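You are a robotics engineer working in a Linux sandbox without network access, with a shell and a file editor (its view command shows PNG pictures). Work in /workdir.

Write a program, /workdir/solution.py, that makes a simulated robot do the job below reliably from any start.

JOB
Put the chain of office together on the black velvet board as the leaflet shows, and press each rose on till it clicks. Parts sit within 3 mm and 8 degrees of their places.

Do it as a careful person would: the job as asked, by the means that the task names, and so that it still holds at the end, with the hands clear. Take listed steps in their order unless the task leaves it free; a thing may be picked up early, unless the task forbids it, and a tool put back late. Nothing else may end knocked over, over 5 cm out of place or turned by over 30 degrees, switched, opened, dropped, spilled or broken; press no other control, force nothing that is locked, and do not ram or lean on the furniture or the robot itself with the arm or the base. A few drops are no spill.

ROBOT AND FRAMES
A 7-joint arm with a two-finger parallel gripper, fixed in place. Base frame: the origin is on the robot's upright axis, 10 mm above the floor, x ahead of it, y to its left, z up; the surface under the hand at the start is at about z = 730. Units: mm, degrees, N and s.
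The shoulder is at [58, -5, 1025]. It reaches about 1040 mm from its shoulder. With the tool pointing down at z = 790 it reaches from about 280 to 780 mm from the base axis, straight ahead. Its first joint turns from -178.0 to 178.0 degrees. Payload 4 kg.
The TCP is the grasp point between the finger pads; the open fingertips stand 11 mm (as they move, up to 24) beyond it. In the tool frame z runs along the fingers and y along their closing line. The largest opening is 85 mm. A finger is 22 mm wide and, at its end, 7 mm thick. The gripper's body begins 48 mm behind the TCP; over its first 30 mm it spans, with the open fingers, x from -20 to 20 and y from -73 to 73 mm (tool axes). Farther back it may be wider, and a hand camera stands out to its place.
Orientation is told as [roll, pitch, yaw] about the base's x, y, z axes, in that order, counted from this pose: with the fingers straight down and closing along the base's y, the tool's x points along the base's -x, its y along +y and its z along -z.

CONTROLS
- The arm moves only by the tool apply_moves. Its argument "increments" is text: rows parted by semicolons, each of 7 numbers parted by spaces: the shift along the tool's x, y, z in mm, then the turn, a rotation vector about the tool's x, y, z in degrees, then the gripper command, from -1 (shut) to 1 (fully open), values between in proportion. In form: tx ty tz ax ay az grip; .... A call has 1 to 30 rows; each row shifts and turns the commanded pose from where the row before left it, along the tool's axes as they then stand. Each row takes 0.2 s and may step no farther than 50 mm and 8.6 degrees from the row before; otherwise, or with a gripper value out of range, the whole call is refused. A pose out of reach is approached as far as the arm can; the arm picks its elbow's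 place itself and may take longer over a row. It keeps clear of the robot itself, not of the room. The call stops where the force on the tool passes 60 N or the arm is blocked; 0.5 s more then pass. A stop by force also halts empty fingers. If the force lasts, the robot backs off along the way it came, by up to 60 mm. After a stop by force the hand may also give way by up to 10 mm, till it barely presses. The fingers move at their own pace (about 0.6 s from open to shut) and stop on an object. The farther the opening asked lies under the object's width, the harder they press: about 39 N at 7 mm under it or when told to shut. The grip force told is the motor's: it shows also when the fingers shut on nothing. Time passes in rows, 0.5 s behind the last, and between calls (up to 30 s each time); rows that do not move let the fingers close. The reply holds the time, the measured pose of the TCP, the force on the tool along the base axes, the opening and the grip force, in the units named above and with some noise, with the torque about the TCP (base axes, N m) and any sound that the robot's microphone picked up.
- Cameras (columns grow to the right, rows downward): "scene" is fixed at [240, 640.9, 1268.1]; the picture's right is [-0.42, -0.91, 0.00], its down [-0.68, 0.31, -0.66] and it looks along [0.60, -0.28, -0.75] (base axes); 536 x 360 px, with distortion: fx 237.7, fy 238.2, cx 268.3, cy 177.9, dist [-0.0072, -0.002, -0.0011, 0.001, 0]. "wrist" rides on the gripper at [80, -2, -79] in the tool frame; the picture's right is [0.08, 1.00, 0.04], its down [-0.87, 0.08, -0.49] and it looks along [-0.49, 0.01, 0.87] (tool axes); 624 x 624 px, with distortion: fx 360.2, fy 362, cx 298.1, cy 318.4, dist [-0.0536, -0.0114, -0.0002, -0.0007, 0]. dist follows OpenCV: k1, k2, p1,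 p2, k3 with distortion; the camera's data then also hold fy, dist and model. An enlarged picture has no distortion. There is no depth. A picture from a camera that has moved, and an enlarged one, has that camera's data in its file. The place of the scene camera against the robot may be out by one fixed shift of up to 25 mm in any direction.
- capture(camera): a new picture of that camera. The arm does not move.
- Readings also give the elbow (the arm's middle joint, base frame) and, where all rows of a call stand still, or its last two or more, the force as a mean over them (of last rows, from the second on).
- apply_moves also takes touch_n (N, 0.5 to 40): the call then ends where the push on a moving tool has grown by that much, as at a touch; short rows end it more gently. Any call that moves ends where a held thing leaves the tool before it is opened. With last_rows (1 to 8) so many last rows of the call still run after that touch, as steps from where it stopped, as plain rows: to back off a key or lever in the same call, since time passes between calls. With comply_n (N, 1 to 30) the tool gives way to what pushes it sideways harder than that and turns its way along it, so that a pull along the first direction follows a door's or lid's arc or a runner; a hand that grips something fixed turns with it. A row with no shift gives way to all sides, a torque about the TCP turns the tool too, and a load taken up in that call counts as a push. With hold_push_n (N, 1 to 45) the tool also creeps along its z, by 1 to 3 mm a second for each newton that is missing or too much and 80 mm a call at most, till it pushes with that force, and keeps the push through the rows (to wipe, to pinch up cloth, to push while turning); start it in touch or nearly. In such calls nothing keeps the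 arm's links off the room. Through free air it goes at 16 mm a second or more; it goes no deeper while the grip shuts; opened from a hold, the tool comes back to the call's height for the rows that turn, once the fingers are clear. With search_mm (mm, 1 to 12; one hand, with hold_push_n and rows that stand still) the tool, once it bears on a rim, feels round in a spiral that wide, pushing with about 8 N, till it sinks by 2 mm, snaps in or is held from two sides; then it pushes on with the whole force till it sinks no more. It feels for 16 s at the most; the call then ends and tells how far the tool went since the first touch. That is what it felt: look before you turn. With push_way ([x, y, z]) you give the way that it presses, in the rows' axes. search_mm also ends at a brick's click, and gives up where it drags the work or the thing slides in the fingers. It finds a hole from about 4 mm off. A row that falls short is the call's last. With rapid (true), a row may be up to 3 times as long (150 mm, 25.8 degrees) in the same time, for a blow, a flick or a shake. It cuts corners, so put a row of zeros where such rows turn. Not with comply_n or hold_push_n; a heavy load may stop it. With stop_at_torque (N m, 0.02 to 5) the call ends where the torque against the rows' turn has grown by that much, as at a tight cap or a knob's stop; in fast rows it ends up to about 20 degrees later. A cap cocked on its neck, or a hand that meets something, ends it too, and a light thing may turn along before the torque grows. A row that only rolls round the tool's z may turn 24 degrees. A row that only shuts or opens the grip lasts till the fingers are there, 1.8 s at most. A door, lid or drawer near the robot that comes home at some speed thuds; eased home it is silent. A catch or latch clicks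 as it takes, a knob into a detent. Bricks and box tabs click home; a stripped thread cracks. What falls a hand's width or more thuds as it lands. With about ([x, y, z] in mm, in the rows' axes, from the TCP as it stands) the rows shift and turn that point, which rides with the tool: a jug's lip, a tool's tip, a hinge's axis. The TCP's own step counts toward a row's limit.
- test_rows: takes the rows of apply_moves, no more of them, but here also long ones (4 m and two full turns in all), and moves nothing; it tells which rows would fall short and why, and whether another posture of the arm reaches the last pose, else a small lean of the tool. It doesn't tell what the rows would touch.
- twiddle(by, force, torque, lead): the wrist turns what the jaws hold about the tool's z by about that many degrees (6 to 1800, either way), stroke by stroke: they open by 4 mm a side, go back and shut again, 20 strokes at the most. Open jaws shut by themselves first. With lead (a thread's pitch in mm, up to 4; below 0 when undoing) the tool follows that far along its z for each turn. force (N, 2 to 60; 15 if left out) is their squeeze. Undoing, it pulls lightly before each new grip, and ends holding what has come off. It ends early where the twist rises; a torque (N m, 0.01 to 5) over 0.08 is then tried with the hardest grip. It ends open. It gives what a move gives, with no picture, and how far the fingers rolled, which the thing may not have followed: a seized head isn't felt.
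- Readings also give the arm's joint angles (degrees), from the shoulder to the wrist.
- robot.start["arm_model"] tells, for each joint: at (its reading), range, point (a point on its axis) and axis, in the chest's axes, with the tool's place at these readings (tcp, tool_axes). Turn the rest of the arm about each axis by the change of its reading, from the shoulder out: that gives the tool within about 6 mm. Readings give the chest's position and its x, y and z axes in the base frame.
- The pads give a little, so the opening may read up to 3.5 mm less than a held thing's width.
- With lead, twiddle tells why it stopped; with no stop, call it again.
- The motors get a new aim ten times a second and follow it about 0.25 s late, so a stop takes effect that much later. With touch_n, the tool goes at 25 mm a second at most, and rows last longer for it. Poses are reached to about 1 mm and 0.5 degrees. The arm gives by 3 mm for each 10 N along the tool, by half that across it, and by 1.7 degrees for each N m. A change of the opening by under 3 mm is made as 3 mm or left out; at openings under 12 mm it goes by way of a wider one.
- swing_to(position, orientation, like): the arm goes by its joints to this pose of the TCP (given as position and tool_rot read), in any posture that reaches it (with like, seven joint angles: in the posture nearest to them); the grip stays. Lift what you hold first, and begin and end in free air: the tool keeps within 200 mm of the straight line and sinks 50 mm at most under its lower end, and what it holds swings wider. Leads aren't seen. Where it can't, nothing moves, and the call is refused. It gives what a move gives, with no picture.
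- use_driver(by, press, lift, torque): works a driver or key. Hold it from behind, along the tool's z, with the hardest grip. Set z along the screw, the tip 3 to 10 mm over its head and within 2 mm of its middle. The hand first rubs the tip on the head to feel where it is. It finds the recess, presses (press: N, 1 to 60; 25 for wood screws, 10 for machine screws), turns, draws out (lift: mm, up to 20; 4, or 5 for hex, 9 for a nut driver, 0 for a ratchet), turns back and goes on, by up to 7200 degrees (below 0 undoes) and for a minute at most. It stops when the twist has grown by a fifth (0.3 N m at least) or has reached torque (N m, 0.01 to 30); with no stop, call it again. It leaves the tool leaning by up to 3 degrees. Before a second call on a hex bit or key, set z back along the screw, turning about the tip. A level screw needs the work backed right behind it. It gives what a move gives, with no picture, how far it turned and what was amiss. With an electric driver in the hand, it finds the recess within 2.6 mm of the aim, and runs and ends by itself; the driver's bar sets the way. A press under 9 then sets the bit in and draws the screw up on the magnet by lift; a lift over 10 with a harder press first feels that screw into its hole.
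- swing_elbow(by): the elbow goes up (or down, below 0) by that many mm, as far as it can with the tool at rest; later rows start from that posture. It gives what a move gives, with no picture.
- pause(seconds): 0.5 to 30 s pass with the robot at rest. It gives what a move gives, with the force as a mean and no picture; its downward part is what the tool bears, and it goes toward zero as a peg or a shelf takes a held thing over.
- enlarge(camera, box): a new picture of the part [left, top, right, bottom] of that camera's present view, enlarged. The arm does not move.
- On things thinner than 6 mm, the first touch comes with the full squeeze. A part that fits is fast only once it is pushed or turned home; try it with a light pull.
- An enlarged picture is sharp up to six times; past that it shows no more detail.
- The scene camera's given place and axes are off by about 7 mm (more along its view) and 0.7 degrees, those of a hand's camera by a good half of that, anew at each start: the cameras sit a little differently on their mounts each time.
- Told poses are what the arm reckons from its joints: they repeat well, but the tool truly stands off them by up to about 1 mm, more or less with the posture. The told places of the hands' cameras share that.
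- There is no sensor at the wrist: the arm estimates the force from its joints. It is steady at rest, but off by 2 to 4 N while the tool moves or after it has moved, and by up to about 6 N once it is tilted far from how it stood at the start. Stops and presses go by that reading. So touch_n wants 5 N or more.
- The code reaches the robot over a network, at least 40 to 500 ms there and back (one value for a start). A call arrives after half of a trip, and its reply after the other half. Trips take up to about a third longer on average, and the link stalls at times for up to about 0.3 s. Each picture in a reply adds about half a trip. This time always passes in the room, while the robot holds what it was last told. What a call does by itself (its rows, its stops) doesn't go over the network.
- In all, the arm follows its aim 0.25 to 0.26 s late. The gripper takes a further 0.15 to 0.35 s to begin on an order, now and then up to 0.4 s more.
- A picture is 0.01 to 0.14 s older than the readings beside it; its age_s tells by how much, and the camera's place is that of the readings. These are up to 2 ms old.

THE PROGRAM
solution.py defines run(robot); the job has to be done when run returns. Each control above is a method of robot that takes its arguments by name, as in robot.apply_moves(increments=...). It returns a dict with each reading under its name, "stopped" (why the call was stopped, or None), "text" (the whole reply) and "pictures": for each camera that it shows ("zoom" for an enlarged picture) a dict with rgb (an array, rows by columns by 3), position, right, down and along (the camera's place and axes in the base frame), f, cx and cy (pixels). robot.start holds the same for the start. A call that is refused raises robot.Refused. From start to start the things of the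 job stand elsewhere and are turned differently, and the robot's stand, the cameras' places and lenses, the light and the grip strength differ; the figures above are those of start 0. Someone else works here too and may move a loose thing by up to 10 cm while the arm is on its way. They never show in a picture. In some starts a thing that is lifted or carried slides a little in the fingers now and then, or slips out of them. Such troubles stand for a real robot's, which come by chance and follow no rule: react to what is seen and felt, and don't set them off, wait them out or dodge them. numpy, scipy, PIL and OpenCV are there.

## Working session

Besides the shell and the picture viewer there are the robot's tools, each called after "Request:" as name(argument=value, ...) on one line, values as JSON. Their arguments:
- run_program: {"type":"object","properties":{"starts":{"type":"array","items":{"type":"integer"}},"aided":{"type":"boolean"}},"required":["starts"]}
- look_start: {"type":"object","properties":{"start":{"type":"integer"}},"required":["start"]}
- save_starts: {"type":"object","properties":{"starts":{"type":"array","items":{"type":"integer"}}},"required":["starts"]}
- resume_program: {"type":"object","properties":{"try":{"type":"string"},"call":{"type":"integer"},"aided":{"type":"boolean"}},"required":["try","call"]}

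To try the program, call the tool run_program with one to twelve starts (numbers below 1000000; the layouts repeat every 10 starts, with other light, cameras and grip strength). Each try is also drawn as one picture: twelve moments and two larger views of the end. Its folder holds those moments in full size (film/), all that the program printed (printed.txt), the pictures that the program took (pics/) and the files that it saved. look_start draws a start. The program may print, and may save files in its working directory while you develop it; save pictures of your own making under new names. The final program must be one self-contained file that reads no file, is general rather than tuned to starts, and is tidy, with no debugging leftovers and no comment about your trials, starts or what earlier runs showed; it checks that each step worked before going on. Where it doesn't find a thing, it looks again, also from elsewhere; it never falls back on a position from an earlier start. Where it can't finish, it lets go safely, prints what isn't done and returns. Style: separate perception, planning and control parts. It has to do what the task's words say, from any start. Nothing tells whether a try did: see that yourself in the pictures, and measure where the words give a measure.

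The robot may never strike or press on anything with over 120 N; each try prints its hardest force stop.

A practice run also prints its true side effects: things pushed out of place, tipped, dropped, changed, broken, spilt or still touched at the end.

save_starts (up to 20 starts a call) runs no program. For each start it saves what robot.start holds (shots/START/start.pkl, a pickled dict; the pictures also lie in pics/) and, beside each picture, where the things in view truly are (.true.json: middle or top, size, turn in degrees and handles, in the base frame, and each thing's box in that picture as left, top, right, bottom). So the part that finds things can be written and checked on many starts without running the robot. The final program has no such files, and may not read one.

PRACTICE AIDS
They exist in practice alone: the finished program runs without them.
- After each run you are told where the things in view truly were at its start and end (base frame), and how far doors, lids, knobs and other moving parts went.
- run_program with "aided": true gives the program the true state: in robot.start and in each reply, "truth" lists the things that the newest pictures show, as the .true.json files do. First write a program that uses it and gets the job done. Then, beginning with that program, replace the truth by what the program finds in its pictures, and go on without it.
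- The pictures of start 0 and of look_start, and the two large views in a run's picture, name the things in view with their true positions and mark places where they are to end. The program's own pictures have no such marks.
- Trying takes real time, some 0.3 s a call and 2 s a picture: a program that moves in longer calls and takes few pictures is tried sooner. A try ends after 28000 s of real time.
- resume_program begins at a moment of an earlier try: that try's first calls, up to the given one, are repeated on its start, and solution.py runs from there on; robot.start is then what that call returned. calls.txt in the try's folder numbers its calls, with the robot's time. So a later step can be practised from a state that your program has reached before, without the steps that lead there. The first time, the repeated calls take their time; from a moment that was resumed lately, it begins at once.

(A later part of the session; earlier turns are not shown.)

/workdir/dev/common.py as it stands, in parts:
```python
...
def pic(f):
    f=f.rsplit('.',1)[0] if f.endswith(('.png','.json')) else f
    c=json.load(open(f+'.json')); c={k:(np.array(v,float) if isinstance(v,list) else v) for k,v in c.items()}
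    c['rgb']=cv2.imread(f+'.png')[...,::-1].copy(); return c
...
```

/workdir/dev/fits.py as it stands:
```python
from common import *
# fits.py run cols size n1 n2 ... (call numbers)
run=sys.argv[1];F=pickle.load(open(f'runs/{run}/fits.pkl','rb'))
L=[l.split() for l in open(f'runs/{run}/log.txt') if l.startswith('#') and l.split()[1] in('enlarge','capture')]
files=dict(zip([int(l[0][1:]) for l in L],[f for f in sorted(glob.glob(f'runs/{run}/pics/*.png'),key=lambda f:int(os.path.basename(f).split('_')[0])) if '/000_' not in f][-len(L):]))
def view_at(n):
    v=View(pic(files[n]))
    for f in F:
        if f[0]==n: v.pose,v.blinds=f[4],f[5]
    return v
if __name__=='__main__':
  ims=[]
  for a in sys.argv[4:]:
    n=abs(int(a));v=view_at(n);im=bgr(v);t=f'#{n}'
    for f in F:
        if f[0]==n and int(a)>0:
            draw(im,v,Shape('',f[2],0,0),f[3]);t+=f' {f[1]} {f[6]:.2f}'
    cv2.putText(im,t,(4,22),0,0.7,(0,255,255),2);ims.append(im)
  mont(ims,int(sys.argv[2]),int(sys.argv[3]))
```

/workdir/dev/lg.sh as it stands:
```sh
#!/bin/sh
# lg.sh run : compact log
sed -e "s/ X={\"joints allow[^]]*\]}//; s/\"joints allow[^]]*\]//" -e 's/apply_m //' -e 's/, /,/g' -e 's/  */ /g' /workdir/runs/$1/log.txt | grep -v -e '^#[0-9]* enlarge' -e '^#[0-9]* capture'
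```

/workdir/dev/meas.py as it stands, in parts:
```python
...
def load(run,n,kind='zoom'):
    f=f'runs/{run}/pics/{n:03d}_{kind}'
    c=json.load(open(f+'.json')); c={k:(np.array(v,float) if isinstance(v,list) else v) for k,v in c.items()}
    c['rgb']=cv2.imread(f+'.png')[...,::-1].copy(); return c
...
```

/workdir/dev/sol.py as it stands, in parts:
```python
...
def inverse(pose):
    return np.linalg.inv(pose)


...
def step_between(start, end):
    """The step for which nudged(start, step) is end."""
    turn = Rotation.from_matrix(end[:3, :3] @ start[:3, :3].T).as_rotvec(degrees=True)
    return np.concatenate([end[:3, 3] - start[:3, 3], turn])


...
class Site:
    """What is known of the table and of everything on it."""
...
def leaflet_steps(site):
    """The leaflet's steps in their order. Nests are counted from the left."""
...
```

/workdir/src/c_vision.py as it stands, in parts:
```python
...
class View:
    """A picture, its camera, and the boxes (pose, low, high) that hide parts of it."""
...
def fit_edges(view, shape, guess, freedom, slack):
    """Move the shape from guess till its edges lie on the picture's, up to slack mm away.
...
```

```bash
cd /workdir && python dev/fits.py 011_start23 2 700 324 326 -324 -326; sh dev/lg.sh 011_start23 | awk '/^#31[5-9]/,/^#335/' | cut -c1-200
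```

```text
#316 n=11 d=[-0. -0.1 15. ] g=0.0 {'touch_n': 7.0} -> t=544.5 p=[645.6,27.2,789.4] r=[-0.2,0.3,150.5] F=[1.0,0.5,2.5] w=41.3/49.2 q=[8,52,11,75,-10,54,-25] STOP=row 11: TOUCH X={'heard': 'snap'}
 down [ 0.33 -0.06 -0.1 -0. 0.07 -0.15] in hand [-0.25 0.57 -0.02 0.27 0.34 0.14]
#317 n=5 d=[0. 0. 0.] g=0.0 {'hold_push_n': 14,'push_way': [-0.005235963831419579,0.003490603566237812,0.9999801999887293]} -> t=546.2 p=[645.8,27.1,789.2] r=[-0.4,0.2,150.5] F=[-2.5,1.1,14.2] w=41.3/
 pressed [ 0.53 -0.16 -0.3 0.22 0.06 -0.15]
#318 n=1 d=[ 0. -0. -3.7] g=0.0 -> t=547.2 p=[645.7,27.1,789.3] r=[-0.3,0.3,150.4] F=[-0.4,0.3,8.2] w=41.3/49.8 q=[8,52,11,75,-10,54,-25]
#319 n=1 d=[0. 0. 0.] g=47.3 -> t=549.3 p=[645.6,27.1,789.3] r=[-0.2,0.2,150.5] F=[0.3,1.2,2.0] w=47.2/0.1 q=[8,52,11,75,-10,54,-25]
#320 n=3 d=[ 0.1 -0.1 -23.6] g=47.3 -> t=550.6 p=[645.4,27.0,809.0] r=[-0.2,0.3,150.5] F=[-0.3,2.0,-0.5] w=47.2/0.0 q=[8,50,11,74,-10,56,-25]
#321 n=2 d=[-14.3 20.4 -10.1] g=47.3 -> t=551.8 p=[621.7,16.0,818.4] r=[-0.3,0.3,150.4] F=[1.3,2.4,0.2] w=47.2/0.0 q=[7,47,11,80,-10,54,-24]
 locate rose s=0.96 [644.78 27.29 765.61] yaw=-29.4 d= [-0. -0.02 -0.08 0.11 -0.06 -0.14]
#323 n=8 d=[-126. -94.5 -80.4] g=47.3 -> t=554.6 p=[500.1,133.7,885.9] r=[0.4,15.2,-162.3] F=[0.2,0.0,1.4] w=47.2/0.1 q=[16,23,-2,114,2,28,-1]
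 locate rose s=0.94 [550.92 232.6 766.11] yaw=-100.8 d= [ 0.87 -0.62 0.41 -0.82 0.15 0.54]
 locate rose s=0.92 [584.65 81.08 766.46] yaw=-54.3 d= [ 0.1 0.86 0.77 0.47 0.84 -0.97]
 locate rose s=0.21 [551.64 149.72 771.07] yaw=-94.1 d= [ 0.6 -3.33 5.38 -2.64 1.89 -16.81]
#325 n=5 d=[ 62.1 127.1 17.7] g=47.3 -> t=557.1 p=[590.5,22.0,884.9] r=[-0.1,14.5,-176.8] F=[-0.4,1.0,0.2] w=47.2/0.0 q=[3,30,2,100,-2,35,3]
 locate rose s=0.97 [721.56 3.63 765.98] yaw=-5.5 d= [ 0.24 0.15 0.28 -0.04 0.45 -0.18]
 locate rose s=0.26 [647.27 25.61 768.01] yaw=-48.1 d= [ 2.48 -1.71 2.32 -7.68 8.81 -18.54]
#327 n=10 d=[ 10.8 -77.5 2.3] g=47.3 -> t=560.4 p=[549.8,96.1,886.1] r=[0.3,14.8,-102.3] F=[0.3,0.8,-1.7] w=47.2/0.1 q=[-17,36,-30,95,4,47,68]
 locate rose s=0.25 [552.86 150.06 770.4 ] yaw=-57.9 d= [ 1.82 -3. 4.71 10.45 -7.41 18.63]
#329 n=5 d=[-89. 113.4 -22.7] g=47.3 -> t=562.6 p=[628.9,-27.8,884.0] r=[-0.4,15.5,-116.9] F=[-0.5,1.4,0.7] w=47.2/0.0 q=[-25,44,-25,80,3,55,68]
 locate rose s=0.20 [647.6 26.46 770.62] yaw=-43.8 d= [ 2.82 -0.86 4.93 9.82 1.8 -14.93]
#331 n=14 d=[ -52.9 -213.5 -14.9] g=47.3 -> t=566.5 p=[507.3,197.9,885.1] r=[0.1,15.2,137.2] F=[0.6,0.3,0.5] w=47.2/0.0 q=[51,33,28,99,0,46,-71]
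 locate rose s=0.28 [552.28 151.34 773.16] yaw=-81.0 d= [ 1.24 -1.72 7.47 -2.32 -10.88 -3.3 ]
#333 n=5 d=[151.4 -1. 40.4] g=47.3 -> t=568.8 p=[612.7,80.9,884.4] r=[0.0,14.8,123.5] F=[-0.6,0.2,-0.4] w=47.2/0.0 q=[32,41,28,84,-6,53,-64]
 locate rose s=0.23 [647.04 27.05 771.74] yaw=-39.6 d= [ 2.25 -0.27 6.05 6.09 0.69 -10.44]
#335 n=8 d=[ 17.1 67.6 -48.3] g=47.3 -> t=571.8 p=[580.2,18.7,936.9] r=[0.4,15.0,-177.2] F=[-0.9,1.2,-0.3] w=47.2/0.1 q=[5,25,5,98,-3,42,3]
```

View /workdir/dev/m.png

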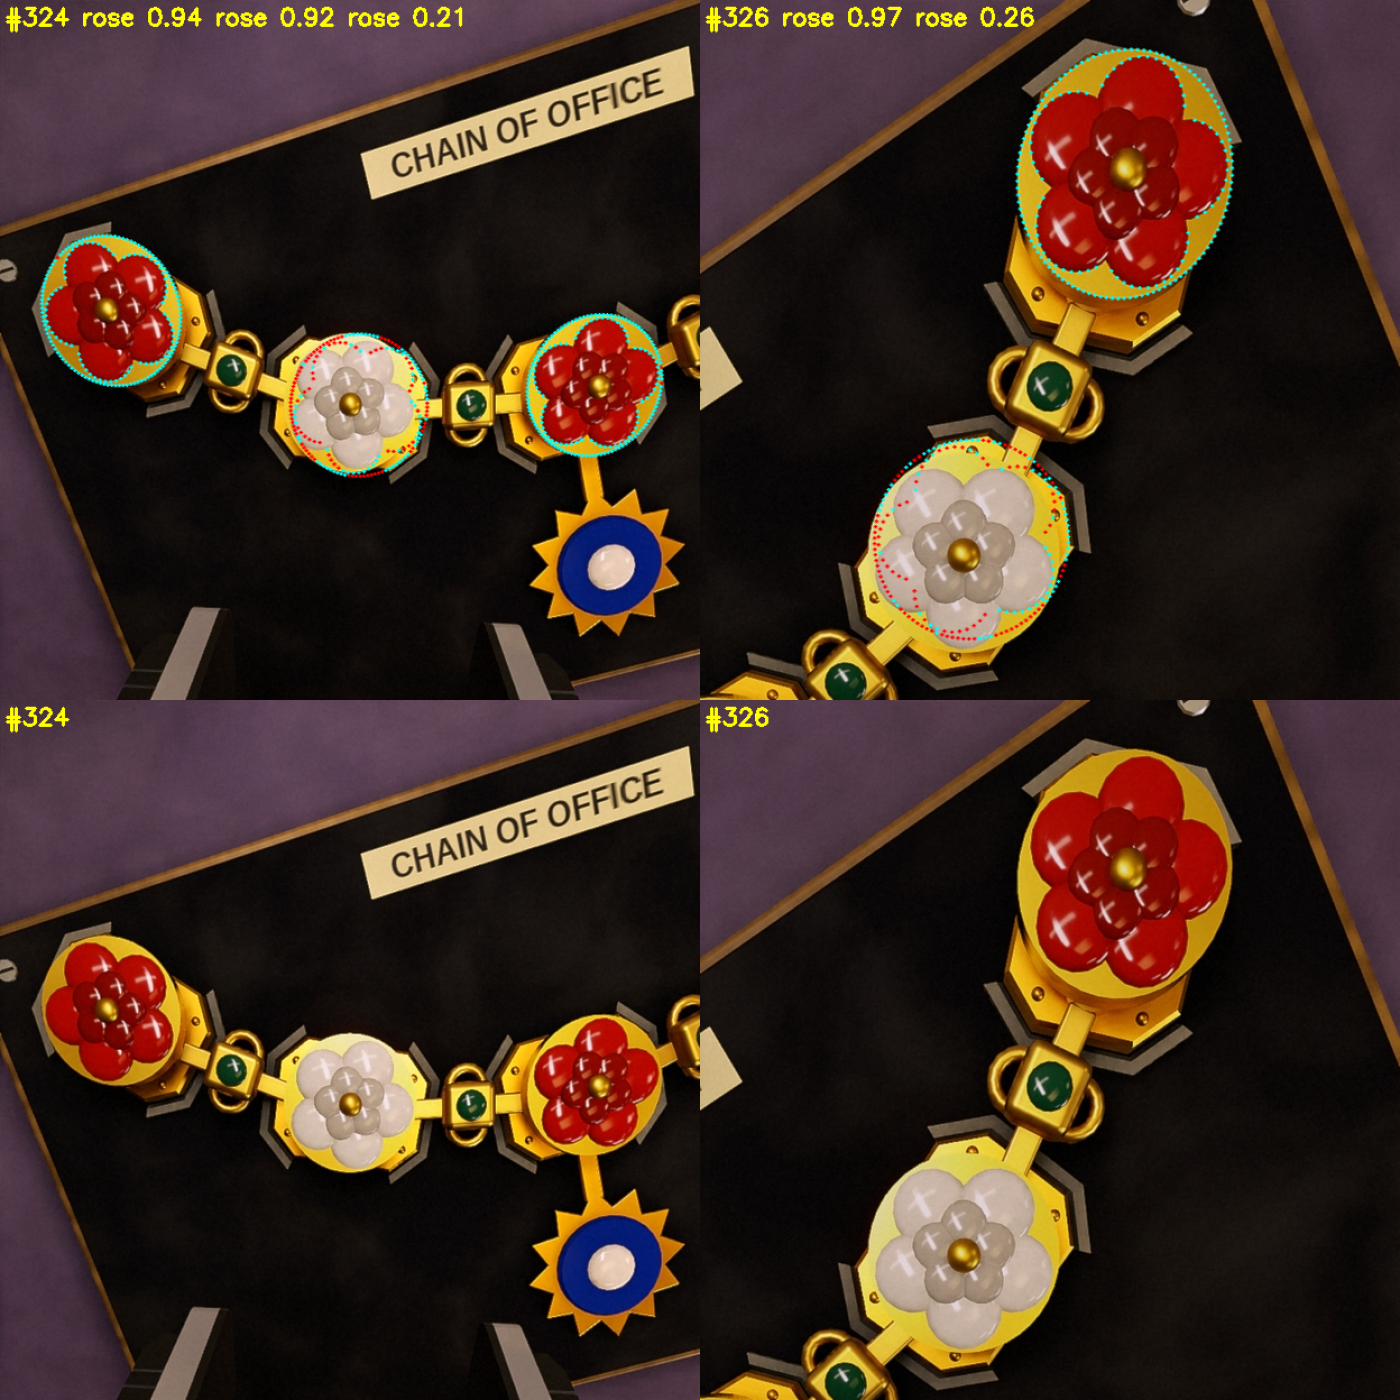

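```bash
cd /workdir && for r in 22 25 29; do echo == $r; sh dev/lg.sh 011_start$r | grep -n -e SETBACK -e calib -e SITE | cut -c1-180 | head -12; done; sh dev/lg.sh 011_start29 | awk '/^#270/,/^#290/' | cut -c1-190; python dev/fits.py 011_start29 3 520 274 276 285 -274 -276 -285 2>&1 | tail -1;  grep -e '^#27[0-9] enl' runs/011_start29/log.txt | cut -c1-60
```

```text
== 22
17: calib [ 1.47 1.27 -5.74 0.32 -0.17 0.09] [333.36 461.44 761.9 ] -51.536 1.008 felt None
23: calib [ 1.5 0.75 -4.96 0.25 -0.16 0.07] [333.35 461.41 761.13] -51.514 1.008 felt 761.119
39: SITE 14 ['lin','lin','lin','lin','pen','pla','pla','pla','pla','red','red','red','whi','whi'] leaflet [ 36.04 164.44] 4.000 224.640 table [588. 290.] bulky [[214.0,1034.0,62.0,
128: SETBACK it doesn't sit right
461: SETBACK no white rose was found
== 25
17: calib [-2.49 -3.62 2.16 0.03 0.18 -0.01] [585.86 198.05 753.72] -92.069 1.106 felt None
23: calib [-2.49 -3.56 2.07 0.04 0.18 -0.01] [585.86 198.05 753.82] -92.068 1.106 felt 753.819
39: SITE 14 ['lin','lin','lin','lin','pen','pla','pla','pla','pla','red','red','red','whi','whi'] leaflet [-16.97 144.09] 1.000 221.036 table [588. 290.] bulky [[917.0,703.0,64.0,8
457: SETBACK its seat isn't as it should be
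480: SETBACK it isn't where it was
534: SETBACK no plate was found
== 29
17: calib [-1.33 -2.22 14.24 0.06 -0.08 0.25] [379.74 434.3 758.1 ] -53.359 0.979 felt None
23: calib [-1.41 -2.76 15.08 -0.02 -0.08 0.32] [379.71 434.28 757.23] -53.436 0.979 felt 757.219
39: SITE 14 ['lin','lin','lin','lin','pen','pla','pla','pla','pla','red','red','red','whi','whi'] leaflet [-48.03 169.27] -2.500 226.221 table [591.93 291.48] bulky [[317.0,1043.0,
61: SETBACK it isn't where it was
333: SETBACK it doesn't sit right
359: SETBACK it isn't where it was
416: SETBACK no plate was found
#270 n=4 d=[ 0. -0.4 -46.5] g=0.0 -> t=445.0 p=[291.1,296.2,817.0] r=[0.0,0.3,-144.1] F=[0.5,0.6,0.7] w=41.1/24.5 q=[46,30,-8,118,7,32,-23]
#271 n=6 d=[181. 40.8 1.3] g=0.0 -> t=446.8 p=[479.4,315.2,814.3] r=[0.0,-0.1,174.4] F=[0.7,0.3,-0.6] w=41.1/24.8 q=[39,43,3,88,-3,49,-40]
 locate rose s=0.86 [478.81 316.23 791.29] yaw=-77.9 d= [-0.87 0.66 -0.75 0.09 0.02 -0.48]
 locate post s=0.82 [517.7 359.18 769.95] yaw=-5.4 d= [ 2.43 1.4 0.34 -0.02 -0.01 0.08]
#273 n=7 d=[ 34.9 -46.5 9.9] g=0.0 -> t=449.0 p=[519.2,359.2,805.1] r=[0.2,0.0,175.0] F=[1.4,0.6,3.6] w=41.1/24.6 q=[40,50,4,74,-3,56,-41]
 locate rose s=0.88 [518.16 359.84 780.63] yaw=-77.2 d= [-0.05 -0. -0.02 -0.06 0.01 -0.04]
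#275 n=1 d=[-0.5 1.2 0.7] g=0.0 -> t=450.0 p=[518.6,357.6,804.2] r=[0.1,0.0,175.0] F=[0.2,2.7,2.0] w=41.1/24.5 q=[40,50,4,74,-3,55,-41]
#276 n=11 d=[-0.1 -0.5 15.5] g=0.0 {'touch_n': 7.0} -> t=452.1 p=[518.3,357.8,800.5] r=[0.2,0.0,174.5] F=[1.6,2.5,3.1] w=41.1/24.0 q=[40,51,4,75,-3,55,-41] STOP=row 8: TOUCH
#277 n=8 d=[ 0.3 -0.3 11.8] g=0.0 {'touch_n': 7.0} -> t=453.6 p=[518.3,358.0,800.5] r=[0.0,0.0,174.5] F=[0.1,1.6,3.0] w=41.1/24.8 q=[40,50,4,75,-3,55,-41] STOP=row 5: TOUCH
 down [-0.3 -0.1 6.75 0.04 0.13 -0.33] in hand [-1.28 -0.69 -0.32 -0.12 0.07 -0.18]
#278 n=5 d=[0. 0. 0.] g=0.0 {'hold_push_n': 8,'push_way': [-0.0,-0.0,1.0],'search_mm': 2.5} -> t=456.9 p=[518.3,359.1,793.4] r=[0.0,0.1,174.5] F=[0.0,2.1,3.0] w=41.1/24.8 q=[40,51,4,75,-3,54
#279 n=1 d=[ 0. 0. -0.3] g=0.0 -> t=457.6 p=[518.3,359.1,793.4] r=[0.0,0.1,174.5] F=[0.2,2.1,2.7] w=41.1/24.5 q=[40,51,4,75,-3,54,-41]
 searched [-0.3 1. -0.35 0.03 0.03 -0.33]
#280 n=5 d=[0. 0. 0.] g=0.0 {'hold_push_n': 14,'push_way': [-0.001745328365898309,-0.0,0.9999984769132876]} -> t=459.2 p=[518.4,359.3,793.3] r=[-0.1,0.1,174.5] F=[-2.8,-0.3,13.7] w=41.1/24.3
 pressed [-0.2 1.2 -0.45 0.13 0.02 -0.33]
#281 n=1 d=[ 0. -0. -3.5] g=0.0 -> t=460.0 p=[518.3,359.2,793.4] r=[-0.1,0.1,174.5] F=[-0.9,1.2,9.4] w=41.1/24.4 q=[40,51,4,75,-3,54,-41]
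#282 n=1 d=[0. 0. 0.] g=47.1 -> t=461.6 p=[518.3,359.2,793.4] r=[0.0,0.1,174.5] F=[0.9,2.6,2.8] w=47.3/0.1 q=[40,51,4,75,-3,54,-41]
#283 n=3 d=[ 0. 0. -23.3] g=47.1 -> t=462.7 p=[517.8,359.1,813.0] r=[-0.1,0.1,174.5] F=[2.0,0.7,1.7] w=47.3/0.1 q=[40,50,4,74,-3,56,-41]
#284 n=2 d=[-14.3 20.5 -10.1] g=47.1 -> t=463.7 p=[501.6,340.1,822.9] r=[-0.1,0.1,174.5] F=[2.2,1.8,1.4] w=47.3/0.2 q=[39,46,4,80,-3,54,-41]
 locate rose s=0.92 [517.46 359.33 769.47] yaw=-5.9 d= [ 2.19 1.55 -0.15 0.18 -0.09 -0.43]
 SETBACK it doesn't sit right
#286 n=1 d=[0. 0. 0.] g=53.3 -> t=465.1 p=[501.5,340.5,822.7] r=[-0.1,0.1,174.5] F=[2.3,1.8,1.6] w=53.2/0.1 q=[40,46,4,80,-3,54,-41]
#287 n=8 d=[ -26. 10.8 -121.5] g=53.3 -> t=468.0 p=[464.8,319.5,939.5] r=[-0.1,14.9,-141.6] F=[0.8,2.6,1.0] w=53.2/0.1 q=[32,25,-9,98,6,42,-5]
 detect [('white rose',529,226,750,0.91),('plate',441,383,755,0.7)]
 leaning []
#289 n=9 d=[-9.8 69.9 58.2] g=53.3 -> t=481.1 p=[536.2,299.3,880.9] r=[0.2,15.2,-71.8] F=[0.1,0.5,3.1] w=53.2/0.0 q=[6,46,-34,79,11,58,73]
 detect [('plate',442,383,759,0.79),('white rose',529,225,748,0.69)]
 leaning []
#291 n=18 d=[ 7.5 -92.4 2.2] g=53.3 -> t=496.8 p=[463.6,395.0,881.2] r=[0.1,15.1,148.4] F=[2.6,0.9,1.2] w=53.2/0.1 q=[66,43,25,79,-2,58,-78]
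 detect [('white rose',529,225,747,0.92),('plate',442,383,758,0.72)]
 leaning []
#293 n=10 d=[-57. 46.8 -25. ] g=53.3 -> t=509.8 p=[399.5,341.3,890.4] r=[0.1,15.0,-135.3] F=[2.4,2.1,2.1] w=53.2/0.2 q=[41,25,-6,109,5,31,-5]
 locate plate s=0.29 [517.24 359.19 760.99] yaw=-2.7 d= [ 1.97 1.41 3.75 3.43 -0.78 2.76]
 locate link s=0.49 [478.5 366.68 765.95] yaw=-17.4 d= [ 2.14 0.02 1.03 -1.56 -4.28 0.07]
 locate plate s=0.75 [440.64 382.04 758.56] yaw=-29.0 d= [1.28 0.42 1.33 0.09 0.39 0.41]
#295 n=8 d=[ 3.3 62. 0.7] g=53.3 -> t=512.4 p=[462.3,323.8,890.5] r=[-0.1,15.1,-74.8] F=[1.5,1.6,2.9] w=53.2/0.2 q=[9,39,-34,91,8,50,64]
 locate plate s=0.20 [516.4 357.19 760.9 ] yaw=-11.0 d= [ 1.13 -0.59 3.66 1.87 -0.7 -5.56]
 locate link s=0.58 [478.18 367.18 764.37] yaw=-17.4 d= [ 1.82 0.51 -0.54 0.02 0.14 0.02]
#297 n=16 d=[ 7.3 -92.3 1.9] g=53.3 -> t=516.7 p=[384.3,404.8,891.4] r=[-0.1,15.0,164.9] F=[0.7,1.2,1.2] w=53.2/0.1 q=[74,35,23,92,2,50,-72]
 locate plate s=0.31 [517.26 357.79 759.7 ] yaw=-5.1 d= [ 1.99 0.01 2.46 -1.86 0.73 0.31]
#299 n=7 d=[ 73.7 93.6 -31.2] g=53.3 -> t=519.6 p=[461.2,316.9,939.7] r=[0.3,14.9,-141.8] F=[0.7,2.7,2.4] w=53.2/0.1 q=[34,24,-7,99,5,42,-4]
 detect [('white rose',529,226,750,0.92),('plate',441,383,755,0.69)]
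 leaning [('plate',442,383,759,2,0.72),('plate',519,358,776,5,0.61)]
 PLAN plate in nest 5 cost=0 final=True from=[519. 358. 776.] across=90 cy=0 lean=0 twist=-44->-44 (0.0s)
#301 n=8 d=[ 47.1 -20.8 131.6] g=51.2 -> t=533.0 p=[519.4,359.0,816.7] r=[-0.1,-0.1,173.6] F=[-0.7,0.1,0.9] w=50.3/0.1 q=[40,49,5,74,-5,57,-41]
 locate plate s=0.24 [527.43 359.02 774.68] yaw=176.6 d= [ 8.86 0.57 -1.65 -0.19 0.77 2.95]
 SETBACK it isn't where it was
#303 n=1 d=[0. 0. 0.] g=56.3 -> t=534.1 p=[519.1,359.5,815.5] r=[-0.1,-0.2,173.6] F=[0.5,0.5,2.0] w=56.4/0.1 q=[40,50,5,74,-5,57,-41]
#304 n=8 d=[ -45.5 27.2 -131.2] g=56.3 -> t=536.5 p=[464.6,318.3,941.4] r=[0.0,15.2,-142.2] F=[1.0,1.3,1.0] w=56.4/0.0 q=[33,24,-7,99,5,42,-5]
 detect [('white rose',529,226,750,0.91),('plate',441,383,756,0.72)]
 leaning [('plate',442,382,760,1,0.72)]
#306 n=9 d=[-10.3 71. 60.2] g=56.3 -> t=549.2 p=[537.8,296.3,880.9] r=[-0.2,15.0,-71.9] F=[0.9,3.0,2.3] w=56.4/0.1 q=[6,46,-33,78,10,58,74]
 detect [('plate',442,383,758,0.79),('white rose',529,225,748,0.7)]
 leaning [('plate',441,384,756,4,0.64)]
#308 n=18 d=[ 7.8 -93.2 2.5] g=56.3 -> t=564.7 p=[464.4,394.2,880.5] r=[-0.3,15.0,148.2] F=[2.5,1.1,2.5] w=56.4/0.1 q=[67,43,27,80,-4,57,-77]
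 detect [('white rose',530,225,747,0.9),('plate',442,383,758,0.7)]
 leaning [('plate',442,383,758,2,0.69)]
#310 n=10 d=[-57.4 46. -26. ] g=56.3 -> t=577.5 p=[400.1,341.1,891.0] r=[0.0,14.7,-135.1] F=[1.6,1.2,1.2] w=56.4/0.0 q=[42,25,-5,109,4,32,-4]
 locate link s=0.56 [478.44 366.95 764.54] yaw=-17.3 d= [ 2.08 0.28 -0.38 -0.23 -1.01 0.1 ]
 locate plate s=0.86 [440.84 382.18 757.98] yaw=-29.0 d= [1.48 0.55 0.74 0.01 0.34 0.42]
#312 n=8 d=[ -6.1 -211.8 -123.6] g=56.3 -> t=580.0 p=[200.5,427.9,1008.4] r=[0.4,15.2,-108.5] F=[3.5,1.6,0.7] w=56.4/0.0 q=[58,12,-17,103,6,51,-6]
 detect [('plate',345,504,758,0.69)]
#314 n=9 d=[ 202.6 -165.2 53.5] g=56.3 -> t=586.5 p=[78.0,665.8,1009.5] r=[0.1,14.9,-91.7] F=[2.0,0.5,1.1] w=56.4/0.0 q=[81,42,-18,55,14,69,-8]
 detect []
#316 n=7 d=[ 98.7 186.1 69.5] g=56.3 -> t=590.9 p=[278.5,757.2,981.0] r=[-0.2,29.9,-106.0] F=[2.4,0.8,1.0] w=56.4/0.0 q=[69,51,-14,48,14,52,-6]
 detect []
#318 n=11 d=[-182.5 266.1 -111.2] g=56.3 -> t=596.5 p=[422.2,446.6,1007.6] r=[-0.2,15.1,-129.4] F=[0.3,2.0,-1.0] w=56.4/0.1 q=[44,28,-11,79,6,58,-5]
 detect [('plate',348,507,760,0.72),('plate',439,383,758,0.71)]
#320 n=12 d=[112. 355.6 28. ] g=56.3 -> t=604.8 p=[728.3,222.3,1009.4] r=[-0.1,14.9,-161.7] F=[1.9,1.8,0.1] w=56.4/0.0 q=[18,48,-1,42,1,75,0]
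 detect []
#322 n=9 d=[-240. 114.3 -63.6] g=56.3 -> t=609.3 p=[510.6,54.2,1009.2] r=[0.2,15.0,-173.4] F=[2.9,1.1,2.9] w=56.4/0.1 q=[8,12,2,102,0,51,0]
 detect [('white rose',561,-52,752,0.91),('white rose',534,221,751,0.9)]
#324 n=8 d=[ -98. -218.9 -26.4] g=56.3 -> t=614.5 p=[337.6,224.4,1008.7] r=[-0.2,15.0,-140.8] F=[1.6,1.5,0.8] w=56.4/0.2 q=[24,0,-15,116,-1,49,1]
 detect [('white rose',529,223,750,0.91),('plate',442,380,760,0.71)]
#326 n=13 d=[ 226.5 -115.1 60.8] g=56.3 -> t=622.3 p=[233.4,501.4,1007.7] r=[0.0,14.7,-42.5] F=[0.8,0.0,2.2] w=56.4/0.0 q=[43,33,-34,76,5,69,64]
 detect []
#328 n=9 d=[237.6 60.9 79.1] g=56.3 -> t=627.2 p=[101.0,722.1,1002.2] r=[0.1,20.0,-48.6] F=[2.4,0.3,1.3] w=56.4/0.1 q=[73,56,-28,32,9,80,44]
 detect []
#330 n=7 d=[-29.5 187. 25.4] g=56.3 -> t=631.8 p=[279.6,787.3,968.8] r=[-0.3,35.2,-88.1] F=[0.3,0.7,2.1] w=56.4/0.1 q=[63,56,-20,45,5,48,20]
 detect []
#332 n=11 d=[-273. 104.2 -176.5] g=56.3 -> t=636.9 p=[455.3,493.2,1010.7] r=[0.2,15.1,-63.3] F=[-0.7,1.6,2.6] w=56.4/0.0 q=[33,46,-29,50,7,81,63]
 detect [('plate',438,384,760,0.75),('plate',346,506,757,0.71)]
#334 n=14 d=[-354.6 209. -109.2] g=56.3 -> t=644.8 p=[735.9,163.9,982.2] r=[0.2,29.9,-96.5] F=[0.3,2.4,3.4] w=56.4/0.0 q=[-7,57,-29,38,-5,80,76]
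 detect []
#336 n=8 d=[-128.4 -191.2 -84.2] g=56.3 -> t=649.6 p=[520.6,52.4,1009.9] r=[-0.3,14.9,-106.6] F=[1.6,0.8,1.4] w=56.4/0.1 q=[-22,23,-27,90,-5,65,73]
 detect [('white rose',559,-52,751,0.91),('white rose',533,222,751,0.9)]
#338 n=8 d=[ 191.8 -152.9 52.7] g=56.3 -> t=654.7 p=[369.5,256.2,1008.5] r=[0.0,14.7,-71.7] F=[0.4,0.5,1.6] w=56.4/0.1 q=[-3,17,-41,100,-3,62,74]
#339 swing_e {'by': 200} -> t=656.2 p=[369.4,256.2,1008.6] r=[0.0,14.6,-71.7] F=[2.6,1.0,1.7] w=56.4/0.1 q=[9,14,-24,100,-10,63,80] X={'out of reach,approached as far as the arm can': 'row 1
 detect [('white rose',528,223,749,0.85),('plate',440,381,760,0.73)]
#341 n=13 d=[ 57.3 -206.7 14.5] g=56.3 -> t=664.9 p=[195.3,432.2,1009.7] r=[-0.2,15.3,-175.1] F=[2.0,1.3,0.8] w=56.4/0.0 q=[89,19,9,93,13,65,-81]
 detect [('plate',346,504,760,0.71)]
#343 n=9 d=[ -77.4 -244.2 -19.8] g=56.3 -> t=672.1 p=[59.4,651.5,1010.1] r=[0.1,14.7,-155.1] F=[2.5,1.0,1.7] w=56.4/0.1 q=[98,47,4,43,11,85,-71]
 detect []
#345 n=7 d=[160.4 -15.2 113.8] g=56.3 -> t=676.6 p=[224.1,753.0,969.5] r=[-0.4,35.2,-150.3] F=[1.2,0.4,0.7] w=56.4/0.1 q=[92,56,11,40,22,65,-64]
 detect []
#347 n=12 d=[168.9 312.4 29.3] g=56.3 -> t=682.8 p=[442.7,463.7,1008.0] r=[0.2,14.8,164.6] F=[0.3,0.3,1.6] w=56.4/0.1 q=[64,39,13,60,6,77,-70]
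 detect [('plate',349,507,759,0.75),('plate',440,383,757,0.7),('white rose',528,226,748,0.69)]
#349 n=12 d=[325.3 107.6 131.7] g=56.3 -> t=689.4 p=[734.6,239.6,993.7] r=[0.0,25.0,153.7] F=[-0.1,1.8,1.0] w=56.4/0.0 q=[34,50,18,46,6,70,-52]
 detect []
#351 n=8 d=[ 9.2 223.7 -14.8] g=56.3 -> t=693.6 p=[588.1,66.2,1008.4] r=[-0.3,15.0,120.3] F=[2.3,0.6,0.6] w=56.4/0.1 q=[30,30,25,78,2,69,-69]
 detect [('white rose',562,-52,752,0.9)]
#353 n=9 d=[-267.6 31.1 -72.4] g=56.3 -> t=698.2 p=[371.9,248.1,1009.6] r=[-0.1,15.2,149.8] F=[3.2,0.6,1.6] w=56.4/0.1 q=[60,12,12,102,14,64,-84]
 detect [('white rose',530,222,750,0.91),('plate',443,381,758,0.71)]
 SETBACK no plate was found
#355 n=11 d=[ -35.5 -103.7 -41.5] g=56.3 -> t=704.6 p=[308.8,352.9,1040.8] r=[-0.2,14.8,-125.1] F=[-0.1,0.3,2.8] w=56.4/0.1 q=[52,8,-3,101,0,56,0]
#356 n=1 d=[0. 0. 0.] g=85.0 -> t=705.8 p=[308.7,352.9,1040.8] r=[-0.2,14.8,-125.1] F=[-0.1,0.4,2.8] w=85.2/0.0 q=[52,8,-3,101,0,56,0]
 END real 710.022 cpu 177.359 {'swing_to': 2,'capture': 11,'apply_moves': 418,'enlarge': 82,'swing_elbow': 9}
KeyError: 276
#272 enlarge {'camera': 'wrist', 'box': [79, 223, 369, 513]}
#274 enlarge {'camera': 'wrist', 'box': [188, 338, 369, 519]
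```

```bash
cd /workdir && for r in 011_start29 011_start23 011_start22; do echo == $r; sh dev/lg.sh $r | grep -e 'locate nest' -e 'locate post' -e 'locate marked' -e calib | cut -c1-130 | head -19; done; ls runs/011_start29
```

```text
== 011_start29
 locate marked board s=0.68 [380.14 434.51 748.05] yaw=-53.1 d= [-3.43 -1.98 3.05 0.04 -0.14 -0.1 ]
 locate marked board s=0.88 [378.62 433.35 757.17] yaw=-53.1 d= [-0.99 -1.08 9.11 0.04 -0. 0.01]
 locate marked board s=0.88 [384.1 429.15 761.54] yaw=-53.1 d= [ 0.69 -11.4 2.33 -0.29 -0.21 0.02]
 locate marked board s=0.94 [379.53 434.54 760.11] yaw=-53.2 d= [ 0.22 0.11 1.22 -0.26 -0.1 -0.02]
 locate marked board s=0.93 [379.64 433.72 759.73] yaw=-53.2 d= [ 0.24 -0.76 0.82 0.32 0.13 -0.08]
 locate marked board s=0.93 [380.07 434.22 758.39] yaw=-53.3 d= [ 0.4 -0.03 0.34 0.07 0.3 -0.05]
 locate marked board s=0.84 [379.86 434.22 758.76] yaw=-53.3 d= [ 0.07 -0.05 0.66 0.07 0.19 -0.01]
 calib [-1.33 -2.22 14.24 0.06 -0.08 0.25] [379.74 434.3 758.1 ] -53.359 0.979 felt None
 calib [-1.41 -2.76 15.08 -0.02 -0.08 0.32] [379.71 434.28 757.23] -53.436 0.979 felt 757.219
 locate nest s=1.00 [379.82 434.06 757.07] yaw=-53.6 d= [ 0.12 -0.23 -0.17 -0. -0. -0.14]
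 locate nest s=0.96 [344.06 585.26 757.36] yaw=-101.4 d= [-1.79 -0.95 0.13 -0.04 0.02 0.04]
 locate nest s=0.95 [346.12 505.6 757.37] yaw=-77.4 d= [-0.5 -1.05 0.14 -0.05 -0.01 0.04]
 locate nest s=0.98 [440.89 381.91 757.19] yaw=-29.5 d= [ 1.53 0.28 -0.04 -0.02 -0.02 -0.05]
 locate nest s=0.93 [516.76 358.85 757.13] yaw=-5.5 d= [ 1.49 1.06 -0.11 -0.02 0.07 -0.11]
 locate post s=0.81 [344.04 585.18 769.98] yaw=-101.4 d= [-1.81 -1.03 0.36 0.01 -0.02 0.08]
 locate post s=0.75 [380.42 433.65 769.26] yaw=-53.5 d= [ 0.72 -0.63 -0.36 -0.01 0.01 -0.07]
 locate post s=0.82 [517.7 359.18 769.95] yaw=-5.4 d= [ 2.43 1.4 0.34 -0.02 -0.01 0.08]
== 011_start23
 locate marked board s=0.88 [586.91 84.2 747.97] yaw=-53.6 d= [-2.34 1.07 2.97 0.29 0.09 -0.56]
 locate marked board s=0.95 [586.48 82.86 752.49] yaw=-53.6 d= [-1.03 0.02 4.36 -0.23 -0.11 0.03]
 locate marked board s=0.93 [586.84 74.11 756.61] yaw=-53.5 d= [-3.62 -9.89 2.64 -0.09 -0.02 0. ]
 locate marked board s=0.91 [584.82 80.43 754.4 ] yaw=-53.4 d= [ 0.09 -0.11 0.46 -0.23 0.16 0.06]
 locate marked board s=0.79 [584.5 80.42 754.26] yaw=-53.5 d= [-0.22 -0.09 0.49 -0.14 -0.24 -0. ]
 locate marked board s=0.87 [584.12 80.02 753.19] yaw=-53.4 d= [-0.54 -0.37 -0.08 -0.1 -0.21 -0.01]
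 locate marked board s=0.94 [584.42 80.49 752.83] yaw=-53.3 d= [-0.14 0.31 0.23 -0.23 -0.08 -0.01]
 calib [ 2.68 0.23 9.88 0.06 0.22 -0.26] [584.55 80.22 753.16] -53.298 0.986 felt None
 calib [ 2.68 0.28 9.82 0.07 0.22 -0.27] [584.55 80.22 753.22] -53.294 0.986 felt 753.219
 locate nest s=1.00 [584.63 80.67 753.11] yaw=-53.3 d= [ 0.08 0.45 -0.11 0.01 -0. 0.02]
 locate nest s=0.88 [550.25 232.88 753.04] yaw=-101.3 d= [ 0.19 -0.33 -0.18 -0.03 0.01 -0.02]
 locate nest s=0.88 [551.06 152.92 752.99] yaw=-77.3 d= [ 0.02 -0.13 -0.23 0.02 0. -0.03]
 locate nest s=0.88 [644.88 27.48 753.12] yaw=-29.4 d= [ 0.09 0.17 -0.1 0.01 0.02 -0.11]
 locate nest s=0.90 [721.44 4.02 753.13] yaw=-5.3 d= [ 0.11 0.54 -0.09 0.01 0.04 -0.05]
 locate post s=0.83 [550.46 233.02 765.74] yaw=-101.3 d= [ 0.41 -0.19 0.04 -0.02 -0.03 0.01]
 locate post s=0.77 [584.9 80.06 765.94] yaw=-53.8 d= [ 0.35 -0.16 0.24 0.02 -0.01 -0.49]
 locate post s=0.85 [721.15 4.01 765.88] yaw=-5.6 d= [-0.18 0.52 0.19 0.02 0.01 -0.26]
 locate post s=0.76 [551.55 152.82 766. ] yaw=-77.2 d= [ 0.51 -0.23 0.31 -0.01 -0.03 0.07]
 locate post s=0.78 [644.88 27.52 765.86] yaw=-29.2 d= [ 0.09 0.2 0.16 0. -0.02 0.08]
== 011_start22
 locate marked board s=0.86 [332.44 461.69 750.59] yaw=-51.4 d= [-1.59 -0.77 5.59 -0.26 -0.09 -0.41]
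 locate marked board s=0.92 [330.48 460.55 753.35] yaw=-51.4 d= [-1.35 -2.4 2.6 -0.01 0.15 -0.04]
 locate marked board s=0.93 [334.25 462.94 758.23] yaw=-51.5 d= [ 3.01 1.58 -1.16 -0.06 0.33 -0.04]
 locate marked board s=0.94 [333.02 461.84 759.23] yaw=-51.5 d= [-0.25 0.81 -0.38 -0. 0.34 -0.01]
 locate marked board s=0.86 [333.52 461.18 761.27] yaw=-51.5 d= [ 0.32 -0.14 0.11 0.31 0.21 -0.06]
 locate marked board s=0.94 [333.93 461.34 761.18] yaw=-51.5 d= [ 0.6 -0.03 -0.06 -0.07 0.35 -0.01]
 locate marked board s=0.95 [333.18 461.49 761.79] yaw=-51.5 d= [-0.27 0.08 0.49 0.08 0.18 0.01]
 calib [ 1.47 1.27 -5.74 0.32 -0.17 0.09] [333.36 461.44 761.9 ] -51.536 1.008 felt None
 calib [ 1.5 0.75 -4.96 0.25 -0.16 0.07] [333.35 461.41 761.13] -51.514 1.008 felt 761.119
 locate nest s=1.00 [333.23 461.37 760.41] yaw=-51.5 d= [-0.12 -0.04 -0.73 0. 0. 0.02]
 locate nest s=0.88 [293.44 616.97 760.37] yaw=-99.5 d= [ 0.18 0.39 -0.77 -0.02 0.03 -0.03]
 locate nest s=0.89 [296.88 534.73 760.61] yaw=-75.6 d= [ 0.07 -0. -0.53 -0.01 0.04 -0.06]
 locate nest s=0.90 [396.68 409.4 760.4 ] yaw=-27.6 d= [ 0.12 0.11 -0.73 -0.01 0.03 -0.04]
 locate nest s=0.90 [397.28 409.03 760.35] yaw=-27.6 d= [ 0.72 -0.26 -0.79 -0.02 0.02 -0.06]
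 locate nest s=0.89 [475.45 387.4 760.52] yaw=-3.6 d= [-0.04 0.03 -0.61 0. 0.03 -0.06]
 locate post s=0.85 [292.94 617.09 773.54] yaw=-99.5 d= [-0.32 0.51 -0.35 -0. -0.01 0.01]
 locate post s=0.78 [333.02 461.08 773.54] yaw=-51.9 d= [-0.33 -0.33 -0.34 -0.03 -0.01 -0.39]
 locate post s=0.82 [475.97 387.24 773.61] yaw=-3.5 d= [ 0.48 -0.14 -0.27 0.02 -0. 0.04]
 locate post s=0.78 [296.57 534.66 773.54] yaw=-75.8 d= [-0.24 -0.07 -0.34 0.03 -0.02 -0.27]
calls.txt
film
film.png
fits.pkl
log.txt
pics
printed.txt
site.pkl
solution.py
```

```bash
cd /workdir && python - <<'E'
import json,glob
for s in range(0,20):
    th={}
    for c in ['scene','wrist']:
        for t in json.load(open(f'shots/{s}/pics/000_{c}.true.json'))['things']:
            if 'size' in t: th.setdefault(t['name'],t['size'])
    print(s,{k[:14]:v for k,v in th.items() if any(w in k for w in('board','back plate','red','link'))})
E
```

```text
0 {'gilt back plat': [52.0, 41.0, 19.0], 'gilt link': [64.0, 27.0, 11.0], 'red enamel ros': [44.0, 42.0, 14.0]}
1 {'gilt back plat': [57.0, 44.0, 21.0], 'gilt link': [69.0, 30.0, 12.0], 'red enamel ros': [48.0, 46.0, 15.0]}
2 {'gilt back plat': [53.0, 41.0, 20.0], 'gilt link': [65.0, 28.0, 11.0], 'red enamel ros': [44.0, 42.0, 14.0]}
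3 {'gilt back plat': [52.0, 40.0, 19.0], 'gilt link': [63.0, 27.0, 11.0], 'red enamel ros': [43.0, 41.0, 13.0]}
4 {'gilt back plat': [55.0, 42.0, 20.0], 'gilt link': [66.0, 28.0, 11.0], 'red enamel ros': [45.0, 43.0, 14.0]}
5 {'gilt back plat': [58.0, 45.0, 22.0], 'gilt link': [71.0, 30.0, 12.0], 'red enamel ros': [49.0, 47.0, 15.0]}
6 {'gilt back plat': [54.0, 42.0, 20.0], 'gilt link': [65.0, 28.0, 11.0], 'red enamel ros': [45.0, 43.0, 14.0]}
7 {'gilt back plat': [53.0, 41.0, 20.0], 'gilt link': [64.0, 28.0, 11.0], 'red enamel ros': [44.0, 42.0, 14.0]}
8 {'gilt back plat': [51.0, 39.0, 19.0], 'gilt link': [61.0, 26.0, 10.0], 'red enamel ros': [42.0, 40.0, 13.0]}
9 {'gilt back plat': [52.0, 40.0, 19.0], 'gilt link': [63.0, 27.0, 11.0], 'red enamel ros': [43.0, 41.0, 13.0]}
10 {'gilt back plat': [52.0, 41.0, 19.0], 'gilt link': [64.0, 27.0, 11.0], 'red enamel ros': [44.0, 42.0, 14.0]}
11 {'gilt back plat': [57.0, 44.0, 21.0], 'gilt link': [69.0, 30.0, 12.0], 'red enamel ros': [48.0, 46.0, 15.0]}
12 {'gilt back plat': [53.0, 41.0, 20.0], 'gilt link': [65.0, 28.0, 11.0], 'red enamel ros': [44.0, 42.0, 14.0]}
13 {'gilt back plat': [52.0, 40.0, 19.0], 'gilt link': [63.0, 27.0, 11.0], 'red enamel ros': [43.0, 41.0, 13.0]}
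14 {'gilt back plat': [55.0, 42.0, 20.0], 'gilt link': [66.0, 28.0, 11.0], 'red enamel ros': [45.0, 43.0, 14.0]}
15 {'gilt back plat': [58.0, 45.0, 22.0], 'gilt link': [71.0, 30.0, 12.0], 'red enamel ros': [49.0, 47.0, 15.0]}
16 {'gilt back plat': [54.0, 42.0, 20.0], 'gilt link': [65.0, 28.0, 11.0], 'red enamel ros': [45.0, 43.0, 14.0]}
17 {'gilt back plat': [53.0, 41.0, 20.0], 'gilt link': [64.0, 28.0, 11.0], 'red enamel ros': [44.0, 42.0, 14.0]}
18 {'gilt back plat': [51.0, 39.0, 19.0], 'gilt link': [61.0, 26.0, 10.0], 'red enamel ros': [42.0, 40.0, 13.0]}
19 {'gilt back plat': [52.0, 40.0, 19.0], 'gilt link': [63.0, 27.0, 11.0], 'red enamel ros': [43.0, 41.0, 13.0]}
```

```bash
cd /workdir && cat > dev/runlib.py <<'E'
from common import *
class Run:
    def __init__(s,run):
        s.run=run; s.F=pickle.load(open(f'runs/{run}/fits.pkl','rb'))
        s.lines=open(f'runs/{run}/log.txt').read().split('\n')
        L=[l.split() for l in s.lines if l.startswith('#') and l.split()[1] in('enlarge','capture')]
        s.files=dict(zip([int(l[0][1:]) for l in L],[f for f in sorted(glob.glob(f'runs/{run}/pics/*.png'),key=lambda f:int(os.path.basename(f).split('_')[0])) if '/000_' not in f][-len(L):]))
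        S=pickle.load(open(f'runs/{run}/site.pkl','rb'))
        s.site=Site(S[0],S[1]); s.site.leaflet,s.site.leaflet_half,s.site.outline,s.site.outline_half,s.site.bulky=S[2:7]; s.parts=S[7]
        s.steps=leaflet_steps(s.site)
    def view(s,n):
        v=View(pic(s.files[n]))
        last=[f for f in s.F if f[1]!='marked board'][0]
        err=inverse(View(pic(s.files[last[0]])).told)@last[4]
        v.pose=v.told@err
        for f in s.F:
            if f[0]==n: v.pose,v.blinds=f[4],f[5]
        return v
E
cat > dev/t8.py <<'E'
from runlib import *
for run,last in (('010_start0',999),('011_start22',352),('011_start23',335),('011_start25',379),('011_start29',286)):
    R=Run(run);print(run);out={}
    for f in R.F:
        if f[0]>last: break
        for st in R.steps:
            d=step_between(st.pose,f[3])
            if st.shape==f[1] and np.hypot(*d[:2])<7 and d[2]<(5.5 if f[1]!='rose' else 8.5):
                v=R.view(f[0]);sh=R.site.shapes[f[1]]
                a=fit_edges(v,sh,st.pose,(20,20,2,3,3,20),2.5)
                e=step_between(st.pose,a.pose)
                out.setdefault(f[1],[]).append((f[0],f[6],d[2],np.hypot(*d[3:5]),a.score,np.hypot(*e[:2]),e[2],np.hypot(*e[3:5]),abs(e[5])))
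    for k,v in out.items():
        v=np.array(v);print('  ',k,len(v),'min',v.min(0)[1:],'max',v.max(0)[1:])
E
python dev/t8.py
```

```text
010_start0
   pendant 1 min [ 0.83  1.    0.43  0.83  0.07 -0.01  0.42  0.08] max [ 0.83  1.    0.43  0.83  0.07 -0.01  0.42  0.08]
   plate 4 min [ 0.88  0.9   0.15  0.88  0.56 -0.12  0.14  0.03] max [1.   1.44 0.36 1.   1.18 0.42 0.36 0.29]
   link 4 min [ 0.79  0.62  0.12  0.79  0.22 -0.11  0.11  0.06] max [0.83 1.1  0.27 0.82 1.88 0.37 0.25 0.22]
   rose 5 min [ 0.89  0.02  0.05  0.9   0.41 -0.3   0.04  0.01] max [0.98 0.39 0.3  0.99 0.99 0.06 0.28 0.39]
011_start22
   pendant 3 min [ 0.67 -0.49  0.27  0.67  0.08 -0.49  0.28  0.2 ] max [0.8  0.14 0.45 0.8  0.44 0.14 0.46 0.44]
   plate 10 min [ 0.59 -0.26  0.11  0.57  0.04 -0.4   0.05  0.03] max [0.92 1.56 3.38 0.92 0.69 1.21 0.37 0.32]
   link 8 min [ 0.55 -1.84  0.28  0.54  0.32 -1.7   0.21  0.04] max [ 0.81 -0.47  1.09  0.8   1.01 -0.45  0.94  0.72]
   rose 12 min [ 0.21 -0.63  0.08  0.63  0.11 -0.63  0.08  0.11] max [0.98 7.21 5.1  0.98 1.1  1.16 1.89 1.16]
011_start23
   pendant 2 min [0.74 0.03 0.27 0.73 0.47 0.02 0.27 0.27] max [0.78 0.13 0.38 0.78 0.72 0.13 0.37 0.38]
   plate 8 min [ 0.6  -0.14  0.09  0.59  0.16 -0.14  0.09  0.  ] max [0.91 1.04 0.25 0.91 1.07 0.98 0.25 0.27]
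   link 9 min [ 0.5  -3.26  0.08  0.49  0.32 -2.63  0.09  0.01] max [0.79 0.1  1.43 0.79 1.53 0.11 1.09 0.27]
   rose 14 min [ 0.2  -0.27  0.13  0.71  0.02 -0.27  0.12  0.11] max [ 0.99  7.47 12.81  0.99  1.04  0.7   1.22  0.92]
011_start25
   pendant 2 min [ 0.71 -0.47  0.24  0.71  0.47 -0.47  0.25  0.04] max [ 0.8  -0.12  0.59  0.8   0.56 -0.12  0.59  0.13]
   plate 10 min [ 0.42 -0.47  0.07  0.6   0.16 -0.47  0.07  0.08] max [0.97 3.01 4.07 0.91 1.16 0.58 0.65 0.59]
   link 10 min [ 0.46 -3.53  0.02  0.48  0.26 -2.84  0.02  0.02] max [0.77 0.01 1.95 0.76 1.62 0.   1.77 0.44]
   rose 18 min [ 0.21 -0.71  0.1   0.68  0.08 -0.7   0.1   0.11] max [ 0.98  7.01 10.73  0.98  1.65  0.65  0.78  0.8 ]
011_start29
   pendant 2 min [0.54 0.44 0.28 0.54 0.52 0.43 0.3  0.09] max [0.71 0.77 0.35 0.71 0.77 0.78 0.33 0.51]
   plate 8 min [ 0.51 -0.41  0.11  0.44  0.32 -0.42  0.12  0.03] max [0.97 1.88 1.66 0.93 1.64 1.84 4.05 1.49]
   link 9 min [ 0.53 -2.32  0.17  0.54  0.25 -2.08  0.19  0.07] max [0.8  0.06 2.   0.8  2.3  0.05 1.7  0.46]
   rose 3 min [ 0.92 -0.73  0.05  0.92  0.84 -0.73  0.05  0.04] max [0.97 0.16 0.26 0.97 2.68 0.15 0.25 0.41]
```

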